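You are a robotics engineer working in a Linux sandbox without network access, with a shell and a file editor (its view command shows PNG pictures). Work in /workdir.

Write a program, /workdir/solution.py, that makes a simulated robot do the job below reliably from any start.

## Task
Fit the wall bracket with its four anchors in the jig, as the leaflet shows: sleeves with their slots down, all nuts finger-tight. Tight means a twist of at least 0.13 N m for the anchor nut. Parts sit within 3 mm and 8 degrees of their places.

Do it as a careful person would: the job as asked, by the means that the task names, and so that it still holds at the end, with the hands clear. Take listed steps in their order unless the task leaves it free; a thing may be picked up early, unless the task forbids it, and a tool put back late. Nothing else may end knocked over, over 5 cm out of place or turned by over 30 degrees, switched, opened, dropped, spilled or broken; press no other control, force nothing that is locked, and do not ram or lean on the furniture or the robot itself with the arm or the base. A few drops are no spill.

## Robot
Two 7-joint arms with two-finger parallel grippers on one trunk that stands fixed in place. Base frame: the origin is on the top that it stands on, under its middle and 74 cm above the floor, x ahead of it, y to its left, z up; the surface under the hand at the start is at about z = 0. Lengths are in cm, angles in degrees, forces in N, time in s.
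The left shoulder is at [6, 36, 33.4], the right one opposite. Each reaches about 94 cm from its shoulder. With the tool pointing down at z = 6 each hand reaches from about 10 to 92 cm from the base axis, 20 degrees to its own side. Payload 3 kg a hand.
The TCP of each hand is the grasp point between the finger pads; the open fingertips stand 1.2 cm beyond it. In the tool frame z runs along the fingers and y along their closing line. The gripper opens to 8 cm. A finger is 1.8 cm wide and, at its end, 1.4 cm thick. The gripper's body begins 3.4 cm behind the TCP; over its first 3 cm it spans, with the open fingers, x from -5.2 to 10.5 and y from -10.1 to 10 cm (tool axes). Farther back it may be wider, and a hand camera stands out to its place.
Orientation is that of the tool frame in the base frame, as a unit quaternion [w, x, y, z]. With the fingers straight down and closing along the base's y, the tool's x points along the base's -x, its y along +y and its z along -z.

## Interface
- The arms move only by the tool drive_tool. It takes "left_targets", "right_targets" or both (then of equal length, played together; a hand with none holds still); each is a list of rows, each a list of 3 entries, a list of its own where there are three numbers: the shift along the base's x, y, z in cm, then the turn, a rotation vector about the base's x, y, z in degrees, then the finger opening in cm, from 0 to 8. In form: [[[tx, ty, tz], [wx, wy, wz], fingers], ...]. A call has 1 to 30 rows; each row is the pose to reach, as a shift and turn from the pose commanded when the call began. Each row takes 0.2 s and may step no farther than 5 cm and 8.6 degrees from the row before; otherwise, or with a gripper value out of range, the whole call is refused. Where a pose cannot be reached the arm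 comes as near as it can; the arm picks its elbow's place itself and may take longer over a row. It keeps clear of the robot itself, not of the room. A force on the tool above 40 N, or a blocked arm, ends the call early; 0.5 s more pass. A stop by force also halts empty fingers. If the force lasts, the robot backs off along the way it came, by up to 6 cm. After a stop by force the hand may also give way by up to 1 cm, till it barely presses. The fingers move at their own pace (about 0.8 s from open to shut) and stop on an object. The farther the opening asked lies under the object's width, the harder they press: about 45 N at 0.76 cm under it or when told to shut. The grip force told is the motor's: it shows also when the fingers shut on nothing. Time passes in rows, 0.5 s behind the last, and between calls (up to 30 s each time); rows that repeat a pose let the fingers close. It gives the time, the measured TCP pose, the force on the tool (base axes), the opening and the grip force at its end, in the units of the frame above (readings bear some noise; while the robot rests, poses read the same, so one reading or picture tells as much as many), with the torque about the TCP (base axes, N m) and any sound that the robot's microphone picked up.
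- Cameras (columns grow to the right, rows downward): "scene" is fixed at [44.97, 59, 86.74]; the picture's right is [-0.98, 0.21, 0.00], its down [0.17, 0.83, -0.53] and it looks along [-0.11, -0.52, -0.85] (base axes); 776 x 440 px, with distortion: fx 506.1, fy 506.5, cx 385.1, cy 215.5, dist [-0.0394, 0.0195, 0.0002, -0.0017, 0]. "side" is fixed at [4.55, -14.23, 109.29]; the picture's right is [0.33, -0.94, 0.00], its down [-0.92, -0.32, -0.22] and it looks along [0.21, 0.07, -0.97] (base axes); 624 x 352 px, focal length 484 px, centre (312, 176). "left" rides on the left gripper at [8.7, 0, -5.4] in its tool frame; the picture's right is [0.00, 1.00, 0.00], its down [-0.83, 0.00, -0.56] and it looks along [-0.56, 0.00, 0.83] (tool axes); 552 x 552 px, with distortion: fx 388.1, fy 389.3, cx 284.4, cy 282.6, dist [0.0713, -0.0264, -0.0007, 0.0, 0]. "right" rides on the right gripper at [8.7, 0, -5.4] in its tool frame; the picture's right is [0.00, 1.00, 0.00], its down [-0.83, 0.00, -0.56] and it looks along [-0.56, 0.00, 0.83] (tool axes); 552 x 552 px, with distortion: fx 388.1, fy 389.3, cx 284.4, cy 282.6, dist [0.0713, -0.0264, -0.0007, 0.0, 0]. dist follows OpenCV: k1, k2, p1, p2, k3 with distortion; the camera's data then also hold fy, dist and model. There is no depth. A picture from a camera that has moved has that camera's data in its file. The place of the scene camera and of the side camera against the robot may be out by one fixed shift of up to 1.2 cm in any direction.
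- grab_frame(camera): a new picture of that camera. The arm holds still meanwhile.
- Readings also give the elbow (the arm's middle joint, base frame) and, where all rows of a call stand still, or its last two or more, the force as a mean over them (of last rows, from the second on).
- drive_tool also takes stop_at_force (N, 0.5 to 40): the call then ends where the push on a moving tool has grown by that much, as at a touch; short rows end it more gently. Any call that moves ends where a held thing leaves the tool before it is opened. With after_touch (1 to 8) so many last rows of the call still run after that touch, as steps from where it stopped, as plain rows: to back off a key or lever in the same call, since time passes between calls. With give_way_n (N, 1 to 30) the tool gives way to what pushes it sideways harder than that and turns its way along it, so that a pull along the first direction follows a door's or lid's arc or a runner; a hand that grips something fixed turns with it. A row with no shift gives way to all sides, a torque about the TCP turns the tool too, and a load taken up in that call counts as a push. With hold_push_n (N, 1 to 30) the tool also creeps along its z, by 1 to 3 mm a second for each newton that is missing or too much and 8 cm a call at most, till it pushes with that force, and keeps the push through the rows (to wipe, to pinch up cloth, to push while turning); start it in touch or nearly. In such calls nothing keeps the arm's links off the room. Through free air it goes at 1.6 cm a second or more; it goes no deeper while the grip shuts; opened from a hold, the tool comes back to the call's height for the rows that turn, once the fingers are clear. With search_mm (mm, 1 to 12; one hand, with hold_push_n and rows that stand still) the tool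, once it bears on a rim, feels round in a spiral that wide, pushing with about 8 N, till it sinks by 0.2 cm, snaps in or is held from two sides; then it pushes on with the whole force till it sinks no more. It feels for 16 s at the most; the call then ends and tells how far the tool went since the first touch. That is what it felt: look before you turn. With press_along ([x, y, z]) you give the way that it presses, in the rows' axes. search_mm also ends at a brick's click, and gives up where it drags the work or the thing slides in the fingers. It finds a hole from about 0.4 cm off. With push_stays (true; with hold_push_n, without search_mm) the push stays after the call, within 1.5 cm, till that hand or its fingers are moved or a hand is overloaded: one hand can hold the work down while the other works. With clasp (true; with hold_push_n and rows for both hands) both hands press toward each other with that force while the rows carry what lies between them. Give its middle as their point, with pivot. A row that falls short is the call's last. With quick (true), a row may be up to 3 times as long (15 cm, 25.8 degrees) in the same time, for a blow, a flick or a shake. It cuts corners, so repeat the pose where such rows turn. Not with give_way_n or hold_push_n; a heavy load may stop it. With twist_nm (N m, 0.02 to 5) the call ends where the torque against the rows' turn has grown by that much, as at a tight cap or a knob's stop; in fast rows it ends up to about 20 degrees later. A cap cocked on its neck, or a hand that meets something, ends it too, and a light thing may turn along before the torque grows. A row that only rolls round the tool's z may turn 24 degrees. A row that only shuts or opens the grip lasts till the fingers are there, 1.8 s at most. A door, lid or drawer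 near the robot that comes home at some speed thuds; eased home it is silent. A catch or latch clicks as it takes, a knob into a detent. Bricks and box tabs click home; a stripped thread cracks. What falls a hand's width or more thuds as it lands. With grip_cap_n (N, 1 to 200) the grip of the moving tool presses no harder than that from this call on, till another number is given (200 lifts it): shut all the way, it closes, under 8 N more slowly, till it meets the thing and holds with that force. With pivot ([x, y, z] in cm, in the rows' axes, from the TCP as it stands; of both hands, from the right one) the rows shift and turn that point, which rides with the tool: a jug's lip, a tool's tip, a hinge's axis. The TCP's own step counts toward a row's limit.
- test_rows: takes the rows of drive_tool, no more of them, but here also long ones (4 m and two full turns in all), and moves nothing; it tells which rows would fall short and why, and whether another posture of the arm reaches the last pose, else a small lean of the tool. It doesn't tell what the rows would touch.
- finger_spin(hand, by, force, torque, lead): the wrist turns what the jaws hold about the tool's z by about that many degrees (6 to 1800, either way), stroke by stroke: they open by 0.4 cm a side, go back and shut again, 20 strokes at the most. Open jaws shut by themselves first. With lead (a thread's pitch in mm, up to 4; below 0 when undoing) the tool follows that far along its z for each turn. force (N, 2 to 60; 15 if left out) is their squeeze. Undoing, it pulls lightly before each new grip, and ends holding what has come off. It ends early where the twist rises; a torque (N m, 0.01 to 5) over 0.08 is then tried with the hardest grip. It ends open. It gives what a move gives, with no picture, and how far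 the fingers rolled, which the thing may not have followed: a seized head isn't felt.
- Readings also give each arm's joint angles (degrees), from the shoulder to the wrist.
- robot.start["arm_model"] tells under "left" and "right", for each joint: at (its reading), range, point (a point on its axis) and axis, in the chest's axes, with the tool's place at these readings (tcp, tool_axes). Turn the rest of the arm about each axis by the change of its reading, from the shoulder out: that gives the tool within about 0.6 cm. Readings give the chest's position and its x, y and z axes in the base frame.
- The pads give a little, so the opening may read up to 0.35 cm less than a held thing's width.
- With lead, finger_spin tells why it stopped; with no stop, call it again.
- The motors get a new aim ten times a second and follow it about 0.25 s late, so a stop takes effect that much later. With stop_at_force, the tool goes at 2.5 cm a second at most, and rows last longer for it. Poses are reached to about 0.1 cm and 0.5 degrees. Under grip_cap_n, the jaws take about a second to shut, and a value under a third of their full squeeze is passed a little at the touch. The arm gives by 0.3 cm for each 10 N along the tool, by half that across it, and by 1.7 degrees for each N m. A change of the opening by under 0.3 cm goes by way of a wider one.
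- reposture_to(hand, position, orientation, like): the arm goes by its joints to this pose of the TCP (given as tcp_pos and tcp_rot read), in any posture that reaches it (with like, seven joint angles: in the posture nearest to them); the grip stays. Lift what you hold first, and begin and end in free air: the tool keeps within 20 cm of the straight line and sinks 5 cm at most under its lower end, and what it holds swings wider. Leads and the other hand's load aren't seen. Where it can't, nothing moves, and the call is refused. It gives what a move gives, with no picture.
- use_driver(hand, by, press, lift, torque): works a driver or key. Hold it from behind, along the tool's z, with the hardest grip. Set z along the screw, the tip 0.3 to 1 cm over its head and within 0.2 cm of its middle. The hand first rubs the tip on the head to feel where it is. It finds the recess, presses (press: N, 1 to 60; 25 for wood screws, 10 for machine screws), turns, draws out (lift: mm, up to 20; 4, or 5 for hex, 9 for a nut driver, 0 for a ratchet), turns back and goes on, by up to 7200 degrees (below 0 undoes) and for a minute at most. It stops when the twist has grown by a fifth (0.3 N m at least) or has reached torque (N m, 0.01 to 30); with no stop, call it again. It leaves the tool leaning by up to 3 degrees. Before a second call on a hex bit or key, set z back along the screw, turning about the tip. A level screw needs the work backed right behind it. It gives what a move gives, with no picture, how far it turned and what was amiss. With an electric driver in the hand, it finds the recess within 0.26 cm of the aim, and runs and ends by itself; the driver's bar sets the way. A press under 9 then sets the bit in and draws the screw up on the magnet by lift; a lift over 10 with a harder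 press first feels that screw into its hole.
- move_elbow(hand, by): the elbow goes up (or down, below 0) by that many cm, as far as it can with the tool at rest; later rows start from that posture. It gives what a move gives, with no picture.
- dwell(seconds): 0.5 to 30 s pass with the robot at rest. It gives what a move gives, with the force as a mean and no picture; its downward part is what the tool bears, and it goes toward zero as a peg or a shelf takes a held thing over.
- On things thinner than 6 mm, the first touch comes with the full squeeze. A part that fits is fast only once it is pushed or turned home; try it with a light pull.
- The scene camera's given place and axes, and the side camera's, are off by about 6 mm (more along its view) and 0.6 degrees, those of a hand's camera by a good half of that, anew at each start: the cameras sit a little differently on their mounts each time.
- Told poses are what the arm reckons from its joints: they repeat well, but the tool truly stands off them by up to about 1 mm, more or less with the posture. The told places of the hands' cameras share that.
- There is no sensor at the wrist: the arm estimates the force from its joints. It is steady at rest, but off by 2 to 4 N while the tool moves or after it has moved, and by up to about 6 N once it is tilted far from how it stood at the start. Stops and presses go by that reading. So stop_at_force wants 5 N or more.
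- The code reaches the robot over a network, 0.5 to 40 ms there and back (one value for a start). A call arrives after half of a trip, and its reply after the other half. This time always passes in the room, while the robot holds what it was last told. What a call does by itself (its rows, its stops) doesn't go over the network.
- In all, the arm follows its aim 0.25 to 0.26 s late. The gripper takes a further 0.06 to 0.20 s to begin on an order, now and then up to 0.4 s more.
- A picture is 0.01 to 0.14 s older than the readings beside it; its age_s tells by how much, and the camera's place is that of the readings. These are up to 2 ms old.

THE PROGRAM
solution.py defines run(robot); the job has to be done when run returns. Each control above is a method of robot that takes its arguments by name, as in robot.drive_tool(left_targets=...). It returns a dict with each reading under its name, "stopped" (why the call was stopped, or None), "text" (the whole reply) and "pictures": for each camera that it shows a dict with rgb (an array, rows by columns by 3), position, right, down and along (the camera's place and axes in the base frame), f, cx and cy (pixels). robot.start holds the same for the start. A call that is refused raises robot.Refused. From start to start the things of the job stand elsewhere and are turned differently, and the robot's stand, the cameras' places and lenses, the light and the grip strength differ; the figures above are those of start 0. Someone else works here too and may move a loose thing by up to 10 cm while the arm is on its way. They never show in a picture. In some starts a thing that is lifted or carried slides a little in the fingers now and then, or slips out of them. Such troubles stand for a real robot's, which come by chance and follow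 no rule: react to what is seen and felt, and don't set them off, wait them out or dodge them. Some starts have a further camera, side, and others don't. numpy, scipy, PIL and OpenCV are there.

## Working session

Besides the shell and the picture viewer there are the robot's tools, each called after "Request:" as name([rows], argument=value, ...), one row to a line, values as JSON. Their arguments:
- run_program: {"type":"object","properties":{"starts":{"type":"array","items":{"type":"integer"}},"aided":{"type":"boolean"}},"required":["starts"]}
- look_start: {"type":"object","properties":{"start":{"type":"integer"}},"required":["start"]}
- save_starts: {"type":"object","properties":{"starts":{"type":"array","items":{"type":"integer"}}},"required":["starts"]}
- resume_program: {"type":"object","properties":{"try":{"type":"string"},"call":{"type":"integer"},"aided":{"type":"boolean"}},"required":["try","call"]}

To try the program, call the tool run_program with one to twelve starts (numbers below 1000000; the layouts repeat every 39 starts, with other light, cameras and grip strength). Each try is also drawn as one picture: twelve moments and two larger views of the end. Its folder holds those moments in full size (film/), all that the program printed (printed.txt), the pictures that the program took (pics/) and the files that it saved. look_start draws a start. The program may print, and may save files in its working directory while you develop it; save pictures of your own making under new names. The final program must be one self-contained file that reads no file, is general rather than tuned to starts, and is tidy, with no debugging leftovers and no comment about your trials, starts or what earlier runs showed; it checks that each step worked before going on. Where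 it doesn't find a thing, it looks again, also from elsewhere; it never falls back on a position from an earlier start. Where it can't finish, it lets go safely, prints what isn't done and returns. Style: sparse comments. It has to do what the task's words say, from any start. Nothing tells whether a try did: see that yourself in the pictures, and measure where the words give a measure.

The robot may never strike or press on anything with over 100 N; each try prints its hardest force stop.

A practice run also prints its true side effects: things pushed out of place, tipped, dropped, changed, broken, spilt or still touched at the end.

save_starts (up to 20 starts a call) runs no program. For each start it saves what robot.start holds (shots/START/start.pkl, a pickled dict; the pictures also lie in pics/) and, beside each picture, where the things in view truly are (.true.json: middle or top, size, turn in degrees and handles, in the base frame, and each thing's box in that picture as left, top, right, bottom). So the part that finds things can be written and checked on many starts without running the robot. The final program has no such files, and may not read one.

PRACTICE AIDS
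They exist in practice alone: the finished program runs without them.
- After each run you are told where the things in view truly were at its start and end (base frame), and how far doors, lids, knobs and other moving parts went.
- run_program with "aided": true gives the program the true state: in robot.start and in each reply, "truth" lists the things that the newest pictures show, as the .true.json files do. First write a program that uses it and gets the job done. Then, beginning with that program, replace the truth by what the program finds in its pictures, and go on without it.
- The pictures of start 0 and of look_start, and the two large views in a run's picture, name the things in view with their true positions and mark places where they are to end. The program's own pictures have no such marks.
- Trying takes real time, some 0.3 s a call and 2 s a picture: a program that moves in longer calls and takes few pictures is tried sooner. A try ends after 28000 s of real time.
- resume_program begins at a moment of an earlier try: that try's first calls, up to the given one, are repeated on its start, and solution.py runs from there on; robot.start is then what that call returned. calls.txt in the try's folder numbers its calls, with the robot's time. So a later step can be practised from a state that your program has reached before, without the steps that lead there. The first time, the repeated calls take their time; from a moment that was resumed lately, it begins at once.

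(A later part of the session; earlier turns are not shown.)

```bash
cd /workdir/dev; cat p6.py
```

```text
def recognise(tracers, part, reach):
    """A loose part, fitted anew near the place where it was seen before."""
    angles = {'nut': (0, -15, 15, 30), 'bracket': (0, -3, 3)}.get(part.kind, (0,)) if part.tilt < 8 else (0, -4, 4)
    guess = seek(tracers, spun(part, angles), reach)[0]
    return refine(tracers, guess, *((0.1, 2.0) if part.tilt > 8 else (0.03, 0.3)))


def in_fingers(view, held):
    """A held part's pose in the tool frame, fitted anew."""
    tracer, model = Tracer(view), EDGES[held.kind]
    pivot = held.pos + held.axis * GRIP_AT[held.kind]

    def moved(x):
        swing = turn([x[3], x[4], 0], 1)
        return Part(held.kind, pivot + x[:3] + swing @ (held.pos - pivot), swing @ held.rot @ rz(x[5]))

    def place(x, _):
        part = moved(x).carried(view.tcp, view.rot)
        return part.rot, part.pos

    shifts, tried = lattice((0.4, 0.1), (0, 1), (1.0, 0.1)), []
    doubt = 0.05 * norm(shifts * [2, 1, 1])
    for pitch, spin in itertools.product(range(-18, 19, 2), range(-30, 30, 10) if held.kind == 'bolt' else (0,)):
        scores = support([tracer], model, place, [0, 0, 0, 0, pitch, spin], shifts @ view.rot.T) - doubt - 0.002 * abs(pitch)
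        tried.append((scores.max(), [*shifts[scores.argmax()], 0, pitch, spin]))
    spin = {'bolt': 15, 'bracket': 0.5, 'nut': 2}.get(held.kind, 0.01)
    x = fit([tracer], model, place, np.zeros(6), [0.1, 0.04, 0.3, 0.5, 3, spin], (3, 2.5, 2), max(tried)[1])
    part = moved(x)
    part.score = support([tracer], model, place, x)[0]
    note('  in fingers', held.kind, x, round(part.score, 2), 'grid', np.array(max(tried)[1]))
    return part


def tip_at(tracers, stud, reach=0.5):
    """The bolt whose threaded end shows near that of the given one."""
    return refine(tracers, seek(tracers, [stud], reach, model=tip_edges)[0], 0.02, 0.1, tip_edges)


class Job:
    """The work, step by step."""

    def __init__(self, robot):
        readings = dict(robot.start)
        self.arms = left, right = [Arm(robot, hand, readings) for hand in HANDS]
        left.other, right.other = right, left
        self.site = Site()
        self.planner = Planner(self.site, self.arms)
        self.arm, self.way_out, self.surveys = left, [], 0

    # Getting about

    def travel(self, q, p, R):
        arm = self.arm
        poses = self.planner.flight(arm, q)
        if poses is None:
            raise Trouble('there was no clear way')
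        self.way_out = []
        if arm.held is None and min(pose[0][2] - self.site.height(pose[1], arm.opening) for pose in poses + [arm.pose(), (p, R)]) > 6:
            if arm.reposture(q, p, R):
                return
        try:
            arm.follow(poses + [(p, R)], rest=1)
        except Unreached:
            note('  travel fell short')
        if not arm.is_at(q, p, R) and not (arm.reposture(q, p, R) and arm.is_at(q, p, R)):
            raise Trouble('the arm could not take its posture')

    def fly_to(self, p, R):
        """Travels to a pose in free air, if the arm can take it."""
        q, cost = self.planner.rate(self.arm, p[None], R[None], self.arm.opening, self.site.cloud())
        if np.isfinite(cost[0]):
            self.travel(q[0], p, R)
        return np.isfinite(cost[0])

    def withdraw(self):
        """Back up to the travelling height, the way the hand came."""
        p, R = self.arm.pose()
        way = [point for point in self.way_out if point[2] > p[2] + 0.05] or [p]
        top = self.site.height(R, self.arm.opening, self.arm.held)
        way += [at_height(way[-1], top)] if way[-1][2] < top - 0.1 else []
        self.arm.follow([(point, R) for point in way], step=3.0, rest=1)
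        self.way_out = []

    def park(self):
        if not self.arm.parked:
            q = self.arm.rest()
            self.travel(q, *(value[0] for value in self.arm.kin.forward(q)[:2]))
            self.arm.parked = True

    def use(self, arm):
        if arm is not self.arm:
            self.park()
            self.arm = arm

    # Looking

    def view_from(self, p, R):
        q, solved = self.arm.kin.solve(p[None], R[None], self.arm.seeds(p[None], R[None]), 30)
        return [self.arm.look()] if solved[0] and self.arm.reposture(q[0], p, R) else []

    def view_down(self, camera, pitch=34.3):
        return self.view_from(camera - tool(0, pitch) @ CAMERA_AT, tool(0, pitch))

    def go_to_rest(self):
        if not self.arm.reposture(self.arm.rest()):
            raise Trouble('an arm could not go to its rest')
        self.arm.parked = True

    def prepare(self):
        """Finds the jig, and measures each hand camera's mount by it."""
        for self.arm in self.arms:
            self.arm.move(at_height(self.arm.pose()[0], 38))
        self.go_to_rest()
        for camera in ((38, 4, 48), (30, -8, 46), (30, 20, 46), (44, -16, 48), (44, 26, 48)):
            found = [find_jig(view) for view in self.view_down(np.array(camera, float))]
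            if found and found[0][1] > 0.4:
                break
        else:
            raise Trouble('the jig was not found')
        for self.arm in self.arms:
            self.measure_mount(found[0][0] if self.arm is self.arms[0] else self.arms[0].jig)
            self.go_to_rest()
        self.site.jig = np.mean([arm.jig for arm in self.arms], 0)

    def measure_mount(self, jig):
        arm, views = self.arm, []
        bearing = heading(jig[:3] - arm.kin.base)
        for offset in (0, 25):
            for yaw, pitch, z, back in ((-90, 0, 19, 0), (-20, 0, 19, 0), (50, 0, 19, 0), (110, 0, 19, 0), (170, 0, 19, 0),
                                        (90, 30, 24, 6), (0, 35, 18, 6), (0, -15, 18, -12)):
                yaw = bearing + arm.side * (yaw - offset)
                views += self.view_from(at_height(jig, z) + back * rz(yaw) @ EX, tool(yaw, pitch))
            arm.jig, score = calibrate(views, jig) if len(views) > 4 else (jig, 0)
            note('mount', arm.hand, arm.jig, arm.mount.offset, score, len(views))
            if score > 0.55:
                return
        raise Trouble('the jig was not seen clearly')

    def survey(self):
        """Looks the whole table over, from other places each time."""
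        site, views = self.site, []
        shift = np.array([(0, 0), (-3, 6), (3, -6), (-5, -3)][self.surveys % 4])
        self.park()
        for self.arm in sorted(self.arms, key=lambda arm: arm is not self.arm):
            ys = [y for y in site.jig[1] + shift[1] + np.arange(-48, 49, 16) if (y > 0) == (self.arm.side > 0)][::self.arm.side]
            taken = []
            for x, pitch, row in ((41, 27, ys[::-1]), (24, 34.3, ys)):
                for y in row:
                    taken += self.view_down(np.array([x + shift[0], y, 40.0]), pitch)
            self.go_to_rest()
            if taken and not self.surveys:
                balance(taken)
            views += taken
        self.surveys += 1
        bases = [(arm.base, 8.0) for arm in self.arms] + [(TRUNK, 6.0)]
        found = Survey(views, [-4, site.jig[1] - 63], [66, site.jig[1] + 63], site.jig, bases)
        site.loose = found.find_parts(list(site.fitted.values()), {kind: len(site.vacant(kind)) for kind in KINDS})
        site.boards.update(found.boards)
        site.leaflet = site.leaflet if found.leaflet is None else found.leaflet
        note('survey', site.leaflet, site.boards, *site.loose)

    def is_seated(self, tracers, kind, corner):
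        """Whether a part shows in its place in the jig."""
        seat = self.site.seat(kind, corner, self.arm.jig)
        tracers = [tracer for tracer in tracers if tracer.shows(seat.top)]
        if not tracers:
            return False
        part = seek(tracers, spun(seat, range(0, 60, 10) if kind == 'nut' else (-2, 0, 2) if kind == 'bracket' else (0,)), 0.25)[0]
        part = refine(tracers, part, 0.1, 0.5)
        note('  seated?', kind, corner, part.middle - seat.middle, round(part.score, 2), round(part.tilt, 1))
        return part.score > LEAST_SEATED[kind] and norm(part.middle - seat.middle) < 0.4

    def watch_tips(self, tracers):
        """Notes how the bolts stand."""
        for corner in range(4):
            socket = placed(CORNERS, self.arm.jig)[corner] + UP * (DECK + self.arm.jig[2])
            watching = [tracer for tracer in tracers if tracer.shows(socket + UP * LENGTH['bolt'])]
            if ('bolt', corner) in self.site.fitted and watching:
                stud = tip_at(watching, Part('bolt', socket + self.site.lean[corner]))
                note('  tip', corner, stud.top - socket, round(stud.score, 2))
                if stud.score > 0.45:
                    self.site.lean[corner] = at_height(stud.top - socket, 0)

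    def views_of_jig(self):
        """Tracers of ever more views of the jig with the empty hand."""
        bearing = heading(self.site.jig[:3] - self.arm.kin.base)
        for yaw in (0, 80, -80):
            R = tool(bearing + yaw, 12)
            if self.fly_to(at_height(self.site.jig, 21) + 5 * rz(bearing + yaw) @ EX, R):
                yield Tracer(self.arm.look())

    def confirm(self, kind, corner):
        """Checks a part that was just let go of, from more sides if need be."""
        tracers = []
        for tracer in itertools.chain([Tracer(self.arm.look())], self.views_of_jig()):
            tracers.append(tracer)
            self.watch_tips(tracers)
            if self.is_seated(tracers, kind, corner):
                return
        raise Trouble(f'a {kind} is not in its place')

    def inspect(self):
        """Finds out anew what is in the jig, as far as it shows."""
        site, tracers = self.site, list(self.views_of_jig())
        self.watch_tips(tracers)
        for kind in KINDS[2 * (('bracket', 0) in site.fitted):]:
            for corner in site.corners(kind):
                if kind == 'nut' or (kind == 'washer' and ('nut', corner) in site.fitted):
                    continue
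                if self.is_seated(tracers, kind, corner):
                    site.fitted[kind, corner] = site.seat(kind, corner)
                else:
                    site.fitted.pop((kind, corner), None)
            if site.vacant(kind):
                break

    # Handling

    def approach(self, grip):
        """Brings the open fingers round the part; gives the part as seen, or None if it has to be planned for anew."""
        arm, part, R = grip.arm, grip.part, grip.R
        self.use(arm)
        arm.opening = grip.gap
        self.travel(grip.q, grip.route[-1], R)
        if not arm.can_follow([(point, R) for point in grip.route[-2::-1]]):
            self.planner.failed += [(arm, grip.p, R)] * 3
            return None
        if abs(arm.read('finger_gap') - grip.gap) > 0.2:
            arm.fingers(grip.gap)
        tracers, route = [], grip.route
        for near in (False, True):
            if near:
                self.way_out = route[1:]
                arm.follow([(point, R) for point in route[-2:1:-1] if point[2] > above[2]] + [(above, R)], rest=1)
            tracers.append(Tracer(arm.look()))
            seen = recognise(tracers, part, 0.3 if near else 1.0)
            note('  seen', seen, seen.middle - grip.part.middle)
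            if seen.score < LEAST_SCORE[part.kind] - 0.05:
                raise Trouble(f'a {part.kind} is no longer where it was')
            swing = rz(wrap(seen.yaw - grip.part.yaw, 60) if part.lying or part.kind in ('bracket', 'nut') else 0)
            if norm(seen.middle - grip.part.middle) > 0.6 or norm(rotvec(swing)) > 10:
                self.site.loose[self.site.loose.index(grip.part)] = seen
                self.withdraw()
                return None
            part, R = seen, swing @ grip.R
            route = grip.route + at_height(seen.middle + swing @ (grip.p - grip.part.middle) - grip.p, 0)
            above = route[1] + unit(route[2] - route[1]) * max(0.3, 3.2 - norm(route[1] - route[0]))
        self.way_out = route[1:]
        arm.follow([(point, R) for point in (above, route[1])], step=1.0, stop_at_force=10)
        arm.follow([(point, R) for point in steps(route[1], route[0], [route[0][2]])], rest=1, stop_at_force=10)
        if arm.pose()[0][2] > route[0][2] + 0.2:
            raise Trouble(f'the fingers met something on the way to a {part.kind}')
        return part

    def pick(self, grip):
        """Takes a part and lifts it; tells whether it was where the plan had it."""
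        note('pick', grip.arm.hand, grip.part, 'yaw', round(heading(grip.R[:, 1]) - 90), 'pitch', round(np.degrees(np.arcsin(grip.R[2, 0]))), 'cost', round(grip.cost, 2), grip.q)
        try:
            part = self.approach(grip)
            if part is None:
                return False
            arm = self.arm
            if grip.pinch:
                arm.descend(arm.pose()[0][2] - 0.6, 0.08, 6)
                arm.move(arm.pose()[0] + 0.08 * UP)
            if not -0.3 < arm.fingers(0) - grip.width < 0.35:
                raise Trouble(f'the fingers did not get hold of a {part.kind}')
        except Trouble:
            self.planner.failed.append((grip.arm, grip.p, grip.R))
            raise
        p, R = arm.pose()
        held = part.carried(-p @ R, R.T)
        centring = (held.pos + held.axis * GRIP_AT[part.kind]) * [part.kind in ('bolt', 'sleeve', 'washer') and not part.lying, 1, 0]
        arm.held, arm.width = Part(part.kind, held.pos - centring, grip.held.rot), arm.read('finger_gap')
        self.site.loose.remove(grip.part)
        self.withdraw()
        return True

    def check_load(self):
        """Measures how the part lies in the fingers."""
        view = self.arm.look()
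        held = in_fingers(view, self.arm.held)
        if held.score > 0.3:
            self.arm.held = held
        return view

    def release(self):
        self.arm.let_go(self.arm.width + 0.8)
        self.withdraw()

    def set_aside(self):
        """Sets what is held down on a free piece of the table."""
        arm = self.arm
        self.check_load()
        found = self.planner.deposit(arm, arm.held, arm.pose()[0])
        if found is None:
            raise Trouble(f'there is no room to set a {arm.held.kind} down')
        p, R, q = found
        note('set aside', arm.held.kind, p, 'pitch', round(np.degrees(np.arcsin(R[2, 0]))))
        self.travel(q, at_height(p, self.site.height(R, arm.opening, arm.held)), R)
        arm.move(p + 1.8 * UP, R)
        arm.follow([(point, R) for point in steps(p + 1.8 * UP, p - 0.4 * UP, [p[2]])], stop_at_force=6)
        self.site.loose.append(at_rest(arm.held.carried(*arm.pose())))
        self.release()

    def line_up(self, corner):
        """Brings the held part over its place; gives the tool's pose for letting go."""
        arm, kind = self.arm, self.arm.held.kind
        for looks in range(4):
            found = self.planner.insertion(arm, arm.held, corner)
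            if found is None:
                raise Trouble(f'a {kind} cannot be brought to its place as it is held')
            p, R, q = found
            if looks and norm(rotvec(R @ arm.pose()[1].T)) < 12:
                return p, R
            aside = 3.0 if R[2, 0] > 0.2 and kind != 'bolt' else 0.0
            self.travel(q, at_height(p - aside * unit(at_height(R[:, 0], 0)), self.site.height(R, arm.opening, arm.held)), R)
            view = self.check_load()
            self.watch_tips([Tracer(view, solid(arm.held.carried(view.tcp, view.rot)))])
        raise Trouble(f'a {kind} keeps shifting in the fingers')

    def lower(self, corner):
        """Lowers the held part into its place; tells whether it went in."""
        arm, kind = self.arm, self.arm.held.kind
        p, R = self.line_up(corner)
        entry = p + UP * ((SOCKET_TOP if kind == 'bolt' else TIP) + arm.jig[2] - (p + R @ arm.held.pos)[2])
        arm.move(at_height(p, arm.pose()[0][2]), R)
        arm.settle(entry + 0.45 * UP, R, arm.held.pos)
        here, R = arm.pose()
        bottom = at_height(here, p[2] - 0.3 * (kind in ('bolt', 'bracket', 'nut')))
        arm.follow([(point, R) for point in steps(here, bottom, [entry[2], p[2]])], stop_at_force=7)
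        short = arm.pose()[0][2] - p[2]
        note('  lowered', kind, corner, 'short', round(short, 2), 'off', (arm.pose()[0] - p)[:2])
        return short < (entry[2] - p[2] - 2.5 if kind == 'sleeve' else 0.33)

    def install(self, corner):
        """Puts the held part in its place."""
        arm, kind = self.arm, self.arm.held.kind
        for _ in range(3):
            if self.lower(corner):
                break
            self.withdraw()
        else:
            raise Trouble(f'a {kind} did not go into its place')
        checkpoint(self, kind, corner)
        if kind == 'nut':
            self.run_down(corner)
        self.site.fitted[kind, corner] = self.site.seat(kind, corner)
        self.release()
        self.confirm(kind, corner)

    # The order of the work

    def move_away(self, parts):
        """Moves one of the parts to a free place; tells whether the hand could get at any."""
        grip = self.planner.best_grip(parts, lambda grip: self.planner.deposit(grip.arm, grip.held, grip.p, grip.part))
        if grip and self.pick(grip):
            self.set_aside()
        return grip is not None

    def free(self, parts):
        """Moves one of the parts, or else something that keeps the hand from them."""
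        near = [other for other in self.site.loose if other not in parts and other.kind in ('sleeve', 'bracket', 'nut')
                and any(cKDTree(solid(other)[:, :2]).query(part.middle[:2])[0] < (3.5 if other.kind == 'nut' else 11) for part in parts)]
        return self.move_away(parts) or (bool(near) and self.move_away(near))

    def in_the_way(self):
        """The loose parts that the growing assembly would shut in."""
        site, out = self.site, []
        for part in site.loose:
            if part.kind != 'bolt' and not getattr(part, 'cleared', False):
                near = norm(part.middle[:2] - site.jig[:2]) < 24
                limit = 2.2 if part.kind != 'washer' else np.inf
                if site.on_jig(part) or (near and not self.planner.best_grip([part], scenery=site.assembly(part.kind), limit=limit)):
                    out.append(part)
                else:
                    part.cleared = True
        return out

    def advance(self, kind):
        """One more part of the kind goes into the jig, or something is moved to that end."""
        site, planner = self.site, self.planner
        corner = site.vacant(kind)[0]
        parts = [part for part in site.loose if part.kind == kind]
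        if not parts:
            raise Trouble(f'a {kind} was not found')
        blocking = self.in_the_way()
        if blocking and self.free(blocking):
            return
        if any(site.on_jig(part) for part in blocking):
            raise Trouble('no hand can get at a part that lies on the jig')
        for part in blocking:
            part.cleared = True

        def fits(grip):
            square = kind != 'nut' or (grip.held.axis[2] < -0.997 and abs(grip.R[2, 2]) > 0.997)
            return square and planner.insertion(grip.arm, grip.held, corner, grip.part)

        grip = planner.best_grip(parts, fits)
        if grip is None:
            if not self.free(parts):
                raise Trouble(f'no hand can get at a {kind}')
        elif self.pick(grip):
            self.install(corner)

    def recover(self):
        """Gets the hand out and empty, and takes stock."""
        arm = self.arm
        if arm.held is None and arm.opening < 0.5:
            arm.fingers(max(arm.read('finger_gap'), arm.width) + 1.0)
        self.withdraw()
        if arm.held is not None:
            self.set_aside()
        if self.site.fitted:
            self.inspect()
        self.survey()

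    def assemble(self):
        self.survey()
        troubles, shaken = 0, False
        for _ in range(70):
            kinds = [kind for kind in KINDS if self.site.vacant(kind)]
            try:
                if shaken:
                    self.recover()
                    shaken = False
                elif kinds:
                    self.advance(kinds[0])
                else:
                    return
            except Trouble as trouble:
                print('Trying again:', trouble)
                troubles, shaken = troubles + 1, True
                if troubles > 8:
                    raise
        raise Trouble('the work makes no headway')

    def run_down(self, corner):
        raise SystemError('nut')
```

```bash
cd /workdir/dev; cat tail.py run_a.py mk.sh lib.py mm.sh mock.py why.py mksites.py
```

```text
import pickle, time, traceback, os
np.set_printoptions(precision=2, suppress=True, linewidth=250)
_log = open('log.txt', 'w'); _t0 = time.time(); _S = {'pics': [], 'calls': 0, 'clock': 0}
def note(*a): _log.write(' '.join(map(str, a)) + '\n'); _log.flush()
_print = print
def print(*a): note('PRINT', *a); _print(*a)
Part.__repr__ = lambda s: '<%s %s y%.0f t%.0f s%.2f>' % (s.kind, s.middle, s.yaw, s.tilt, s.score)
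def remarks(r):
    x = [l[:150] for l in r['text'].split('\n') if not l.startswith(('left_', 'right_', 'chest', 'clock', 'left joints', 'right joints', 'taken'))]
    return '#%d %.0fs %s' % (_S['calls'], time.time() - _t0, x or '')
class Spy:
    def __init__(s, robot): s.robot = robot; s.start = robot.start; s.Refused = robot.Refused
    def __getattr__(s, name):
        def call(**kw):
            _S['calls'] += 1
            try: r = getattr(s.robot, name)(**kw)
            except s.robot.Refused as e: note('  REFUSED', name, e); raise
            _S['clock'] = r.get('clock', _S['clock'])
            if name == 'grab_frame':
                job = _S['job']; arm = job.arm; pic = {k: v for k, v in r['pictures'][kw['camera']].items() if k != 'rgb'}
                _S['pics'].append(dict(call=_S['calls'], pic=pic, hand=kw['camera'], tcp=np.array(r.get(arm.hand + '_tcp_pos', arm.pose()[0])), gap=arm.read('finger_gap'), truth=r.get('truth'), held=arm.held and (arm.held.kind, arm.held.pos, arm.held.rot), by=[f.name for f in traceback.extract_stack()[-8:-3]]))
                if r.get('truth') and job.site.jig is not None:
                    T = [t for t in r['truth'] if 'block' not in t['name'] and 'jig' not in t['name'] and (norm(np.array(t['centre'][:2]) - arm.pose()[0][:2]) < 4.5) and 'survey' not in _S['pics'][-1]['by']]
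                    if T: note('    TRUTH', *['%s %s y%d t%d' % (t['name'].split()[-1], t['centre'], t['yaw'], t['tilt']) for t in T])
            return r
        return call
def dump(job):
    P = lambda p: (p.kind, p.pos, p.rot, p.score)
    site = job.site
    return dict(jig=site.jig, leaflet=site.leaflet, boards=dict(site.boards), loose=[P(p) for p in site.loose], fitted={k: P(p) for k, p in site.fitted.items()}, lean=site.lean.copy(),
                arms=[dict(offset=a.mount.offset, gain=a.mount.gain, jig=a.jig, held=a.held and P(a.held), width=a.width, opening=a.opening, parked=a.parked) for a in job.arms],
                arm=job.arms.index(job.arm), surveys=job.surveys, readings={k: v for k, v in job.arm.readings.items() if k not in ('pictures', 'truth')}, calls=_S['calls'], clock=_S['clock'], way_out=job.way_out)
def restore(job, d):
    site = job.site; site.jig, site.leaflet, site.lean = d['jig'], d['leaflet'], d['lean']; site.boards.update(d['boards'])
    site.loose = [Part(*p) for p in d['loose']]; site.fitted = {k: Part(*p) for k, p in d['fitted'].items()}
    for a, e in zip(job.arms, d['arms']):
        a.mount.offset, a.mount.gain, a.jig, a.held, a.width, a.opening, a.parked = e['offset'], e['gain'], e['jig'], e['held'] and Part(*e['held']), e['width'], e['opening'], e['parked']
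    job.arm, job.surveys, job.way_out = job.arms[d['arm']], d['surveys'], d['way_out']
def checkpoint(job, *tag):
    _S.setdefault('states', []).append((tag, dump(job))); note('CHECKPOINT', len(_S['states']) - 1, *tag, 'call', _S['calls'], 'clock', _S['clock'])
    save()
def save(): pickle.dump({k: v for k, v in _S.items() if k != 'job'}, open('record.pkl', 'wb'))
_advance = Job.advance
def _adv(self, kind):
    checkpoint(self, 'advance', kind); t = time.process_time(); _advance(self, kind); note('cpu', round(time.process_time() - t, 1))
Job.advance = _adv
def run(robot):
    job = _S['job'] = Job(Spy(robot))
    try:
        job.prepare(); job.assemble()
    except Exception:
        note(traceback.format_exc()); _print(traceback.format_exc()[-300:])
    checkpoint(job, 'end')
#!/bin/sh
cd /workdir/dev; cat p1.py p2.py p3.py p4.py p5.py p6.py tail.py ${1:-run_a.py} > ../solution.py; python3 -c "import ast;ast.parse(open('/workdir/solution.py').read())"; python3 -m pyflakes ../solution.py 2>/dev/null | head
import pickle,glob,sys,time,json
sys.path.insert(0,'/workdir/dev')
from sheet import sheet
import os
for _f in ('p1','p2','p3','p4','p5','p6'):
    if os.path.exists(f'/workdir/dev/{_f}.py'): exec(compile(open(f'/workdir/dev/{_f}.py').read(),_f+'.py','exec'))
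np.set_printoptions(precision=2,suppress=True,linewidth=200)
def load(f): return pickle.load(open(f,'rb'))
def mkview(f,M):
    p=load(f); h='left' if '_left' in f else 'right'
    v=View(p,p['tcp'][0],p['gap'],M[h]); v.truth=p.get('truth'); v.hand=h; v.file=f; return v
def survey_views(run,pat='*survey.pkl'):
    M={h:Mount() for h in HANDS}; V=[mkview(f,M) for f in sorted(glob.glob(f'{run}/snap_{pat}'))]
    for h in HANDS: balance([v for v in V if v.hand==h])
    return V,M
def u8(a): return np.clip(np.nan_to_num(a),0,255).astype(np.uint8)
def alltruth(V):
    out=[]
    for v in V:
        for t in v.truth or []:
            if not any(o['name']==t['name'] and norm(np.subtract(o['centre'],t['centre']))<.3 for o in out): out.append(t)
    return out
RUNS=[f'../runs/009_start{s}' for s in (81,82,88,92,97,98,110,111,114,115)]
def calibrated(run,pat='*survey.pkl'):
    V,M=survey_views(run,pat); jig,off=load('/workdir/dev/cal009.pkl')[run]
    for h in HANDS: M[h].offset=off[h]
    for v in V: v.update()
    return V,jig
def overlay(v,part,model=None,half=None,zoom=6):
    model=model or EDGES[part.kind]; e=model((v.pos-part.pos)@part.rot); px=v.project(e[:,:3]@part.rot.T+part.pos)
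    c=((px.max(0)+px.min(0))/2); half=half or int((px.max(0)-px.min(0)).max()/2+8); zoom=400/(2*half)
    A=np.array([[zoom,0,200-zoom*c[0]],[0,zoom,200-zoom*c[1]]]); im=cv2.warpAffine(u8(v.image()*1.2),A,(400,400),flags=cv2.INTER_CUBIC)
    for p in px@A[:,:2].T+A[:,2]: cv2.circle(im,(int(round(p[0]*4)),int(round(p[1]*4))),5,(255,0,255),-1,cv2.LINE_AA,2)
    return im
NAME={'anchor nut':'nut','anchor washer':'washer','slotted sleeve':'sleeve','anchor bolt':'bolt','wall bracket':'bracket'}
BASES=[(np.array([6.44,36]),8.0),(np.array([6.44,-36]),8.0),(np.array([.6,0]),6.0)]
VERBOSE=True
def note(*a):
    if VERBOSE: print(*a)
def remarks(r): return ''
def checkpoint(*a): pass
Part.__repr__ = lambda s: '<%s %s y%.0f t%.0f s%.2f>' % (s.kind, s.middle, s.yaw, s.tilt, s.score)
_src=open('/workdir/dev/tail.py').read(); exec(_src[_src.index('def restore'):_src.index('def checkpoint')])
#!/bin/bash
L=("$@"); n=${#L[@]}; h=$(( (n+1)/2 ))
(python3 mock.py ${L[@]:0:$h} > m1.txt 2>&1 &  python3 mock.py ${L[@]:$h} > m2.txt 2>&1; wait); cat m1.txt m2.txt | sed 's/cost \([0-9.]*\).*/c\1/; s/ s0\...>/>/' | grep -v "pitch 0 c[01]\|pitch -\?[12]0 c[01]" | cut -c1-150
from lib import *
import lib
START=load('/workdir/shots/39/start.pkl')
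class Mock:
    class Refused(Exception): pass
    def __init__(s):
        s.start=dict(START); s.r={k:v for k,v in START.items() if k.startswith(HANDS)}; s.t=0; s.job=None; s.n=0
    def arm(s,h): return s.job.arms[HANDS.index(h)]
    def put(s,h,p,R,q):
        s.r[h+'_tcp_pos']=list(p); s.r[h+'_tcp_rot']=list(np.roll(Rotation.from_matrix(R).as_quat(),1)); s.r[h+'_joint angles']=list(q)
    def reply(s,**k): s.n+=1; return dict(s.r,clock=round(s.t,1),stopped=None,text='',**k)
    def drive_tool(s,**kw):
        h='left' if 'left_targets' in kw else 'right'; rows=kw[h+'_targets']; a=s.arm(h); p0,R0=a.pose(); q=a.joints(); assert 1<=len(rows)<=30,len(rows)
        pp,pR=p0,R0
        for sh,w,g in rows:
            p,R=p0+sh,turn(w,1)@R0
            if kw.get('stop_at_force')==6: p[2]=max(p[2],lowest(R,2))
            assert norm(p-pp)<=5 and (norm(rotvec(R@pR.T))<=8.6 or norm(R[:,2]-pR[:,2])<.01),(norm(p-pp),norm(rotvec(R@pR.T))); pp,pR=p,R
            qq,ok=a.kin.solve(p[None],R[None],q,14,0); q=qq[0]
            if not ok[0]: print('   MOCK unreachable',p,q)
        s.t+=.2*len(rows)+.5; s.put(h,p,R,q)
        s.r[h+'_finger_gap']=g if g>0 else (s.width if a.held is None else a.width)
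        return dict(s.reply(),stopped='touch' if kw.get('stop_at_force')==6 else None)
    def reposture_to(s,hand,position,orientation,like):
        s.t+=1+np.abs(s.arm(hand).joints()-like).max()/50
        s.put(hand,position,Rotation.from_quat(np.roll(orientation,-1)).as_matrix(),like); return s.reply()
    def test_rows(s,**k): return dict(text='every row is in reach')
def simulate(d,verbose=False):
    m=Mock(); job=m.job=Job(m); site=job.site
    site.jig,site.leaflet=d['jig'],d['leaflet']; site.boards.update(d['boards']); site.loose=[Part(*p) for p in d['loose']]
    for a in job.arms:
        a.jig=site.jig; job.arm=a; job.go_to_rest()
    job.survey=lambda:None
    if not os.environ.get('R'): job.recover=getattr(Job,'stop',lambda s:(_ for _ in ()).throw(KeyError)).__get__(job)
    ap=job.approach
    def approach(grip): m.width=grip.width; return ap(grip)
    job.approach=approach
    job.run_down=lambda c:None; job.tighten=lambda:None
    t=time.time()
    try: job.assemble(); res='ok'
    except (Trouble,KeyError) as e: res='FAIL '+str(e)
    return res,'sim %.0f calls %d cpu %.0f'%(m.t,m.n,time.time()-t)
Arm.look=lambda s:None
lib.Tracer=lambda *a:None
lib.recognise=lambda tr,part,reach:Part(part.kind,part.pos,part.rot,.9)
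Job.check_load=lambda s:type('V',(),dict(tcp=s.arm.pose()[0],rot=s.arm.pose()[1]))
Job.watch_tips=lambda s,t:None
Job.confirm=lambda s,k,c:None
Job.inspect=lambda s:None
def _note(*a):
    if str(a[0]).startswith(('pick','set aside','  travel')) or os.environ.get('V'): print(*a)
lib.note=_note
if __name__=='__main__':
    D=load('sites.pkl')
    for k in (map(int,sys.argv[1:]) if sys.argv[1:] else D):
        print('=====',k); print(k,*simulate(D[k]))
from mock import *
def draw(site,marks=(),sc=7):
    im=np.full((72*sc,130*sc,3),255,np.uint8); c=site.cloud(); c=c[np.argsort(c[:,2])]
    P=lambda p:(int((site.jig[1]+65-p[1])*sc),int((68-p[0])*sc))
    col=cv2.applyColorMap(u8(c[:,2]/14*255)[:,None],cv2.COLORMAP_JET)[:,0]
    for p,k in zip(c,col): cv2.circle(im,P(p),1,tuple(map(int,k[::-1])),-1)
    for b in ((6.44,36),(6.44,-36)): cv2.circle(im,P(b),8*sc,(0,0,0),1)
    for m in marks: cv2.circle(im,P(m),2*sc,(255,0,255),1)
    return im
def why(job,part,corner=None,scenery=None):
    pl=job.planner; cloud=job.site.cloud(part,scenery); print('WHY',part); fl=job.site.floor(part)
    for style in grip_styles(part,fl):
        start=part.yaw if part.lying or part.kind in ('bracket','nut') else 0
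        R=np.array([tool(start+y,style.pitch) for y,_ in style.yaws]); p=np.array([grip_point(part,r,style,fl) for r in R])
        room=np.minimum(hand_room(cloud,p,R,style.width+style.slack),hand_room(cloud,p,R,style.width)); line='  %s best room %.2f (%d ok)'%(tuple(style._replace(yaws=style.yaws[0][0])),room.max(),(room>0).sum())
        if room.max()<0: continue
        for arm in job.arms:
            body=arm.body_room(p,R); q,ok=arm.kin.solve(p,R,arm.seeds(p,R),24); lr=arm.link_room(q,cloud); m=room>0
            G=[g for g in pl.grips(part,cloud,style) if g.arm is arm]; W=[g for g in G if pl.way_up(g,cloud)]
            I=[g for g in W if corner is not None and pl.insertion(arm,g.held,corner,part)]; D=[g for g in W[:2] if pl.deposit(arm,g.held,g.p,part)]
            line+=' | %s body %d ik %d link %d rate %d way %d ins %d dep %d'%(arm.hand[0],(m&(body>0)).sum(),(m&(body>0)&ok).sum(),(m&(body>0)&ok&(lr>0)).sum(),len(G),len(W),len(I),len(D))
        print(line)
if __name__=='__main__':
    D=load('sites.pkl'); ims=[]; lib.note=lambda *a:None
    rec=Job.recover
    for k in map(int,sys.argv[1:]):
        def stop(job):
            kind=[k for k in KINDS if job.site.vacant(k)][0]; P=[p for p in job.site.loose if p.kind==kind]
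            for p in P: why(job,p,job.site.vacant(kind)[0])
            ims.append(draw(job.site,[p.middle for p in P])); raise KeyError
        Job.stop=stop; print('=====',k)
        try: simulate(D[k])
        except KeyError: pass
    sheet(ims,'/tmp/w.png',2,1.0,sys.argv[1:])
from lib import *
out={}
for run in RUNS:
    V,jig=calibrated(run); S=Survey(V,[-4,jig[1]-61],[64,jig[1]+61],jig,BASES)
    P=S.find_parts([],dict(bolt=4,sleeve=4,bracket=1,washer=4,nut=4))
    out[int(run.split('start')[1])%39]=dict(jig=jig,leaflet=S.leaflet,boards=S.boards,loose=[(p.kind,p.pos,p.rot,p.score) for p in P])
    print(run,len(P),S.boards['washers'])
pickle.dump(out,open('sites.pkl','wb'))
```

```bash
cd /workdir/dev; ./mk.sh; wc -l ../solution.py
```

```text
1852 ../solution.py
```

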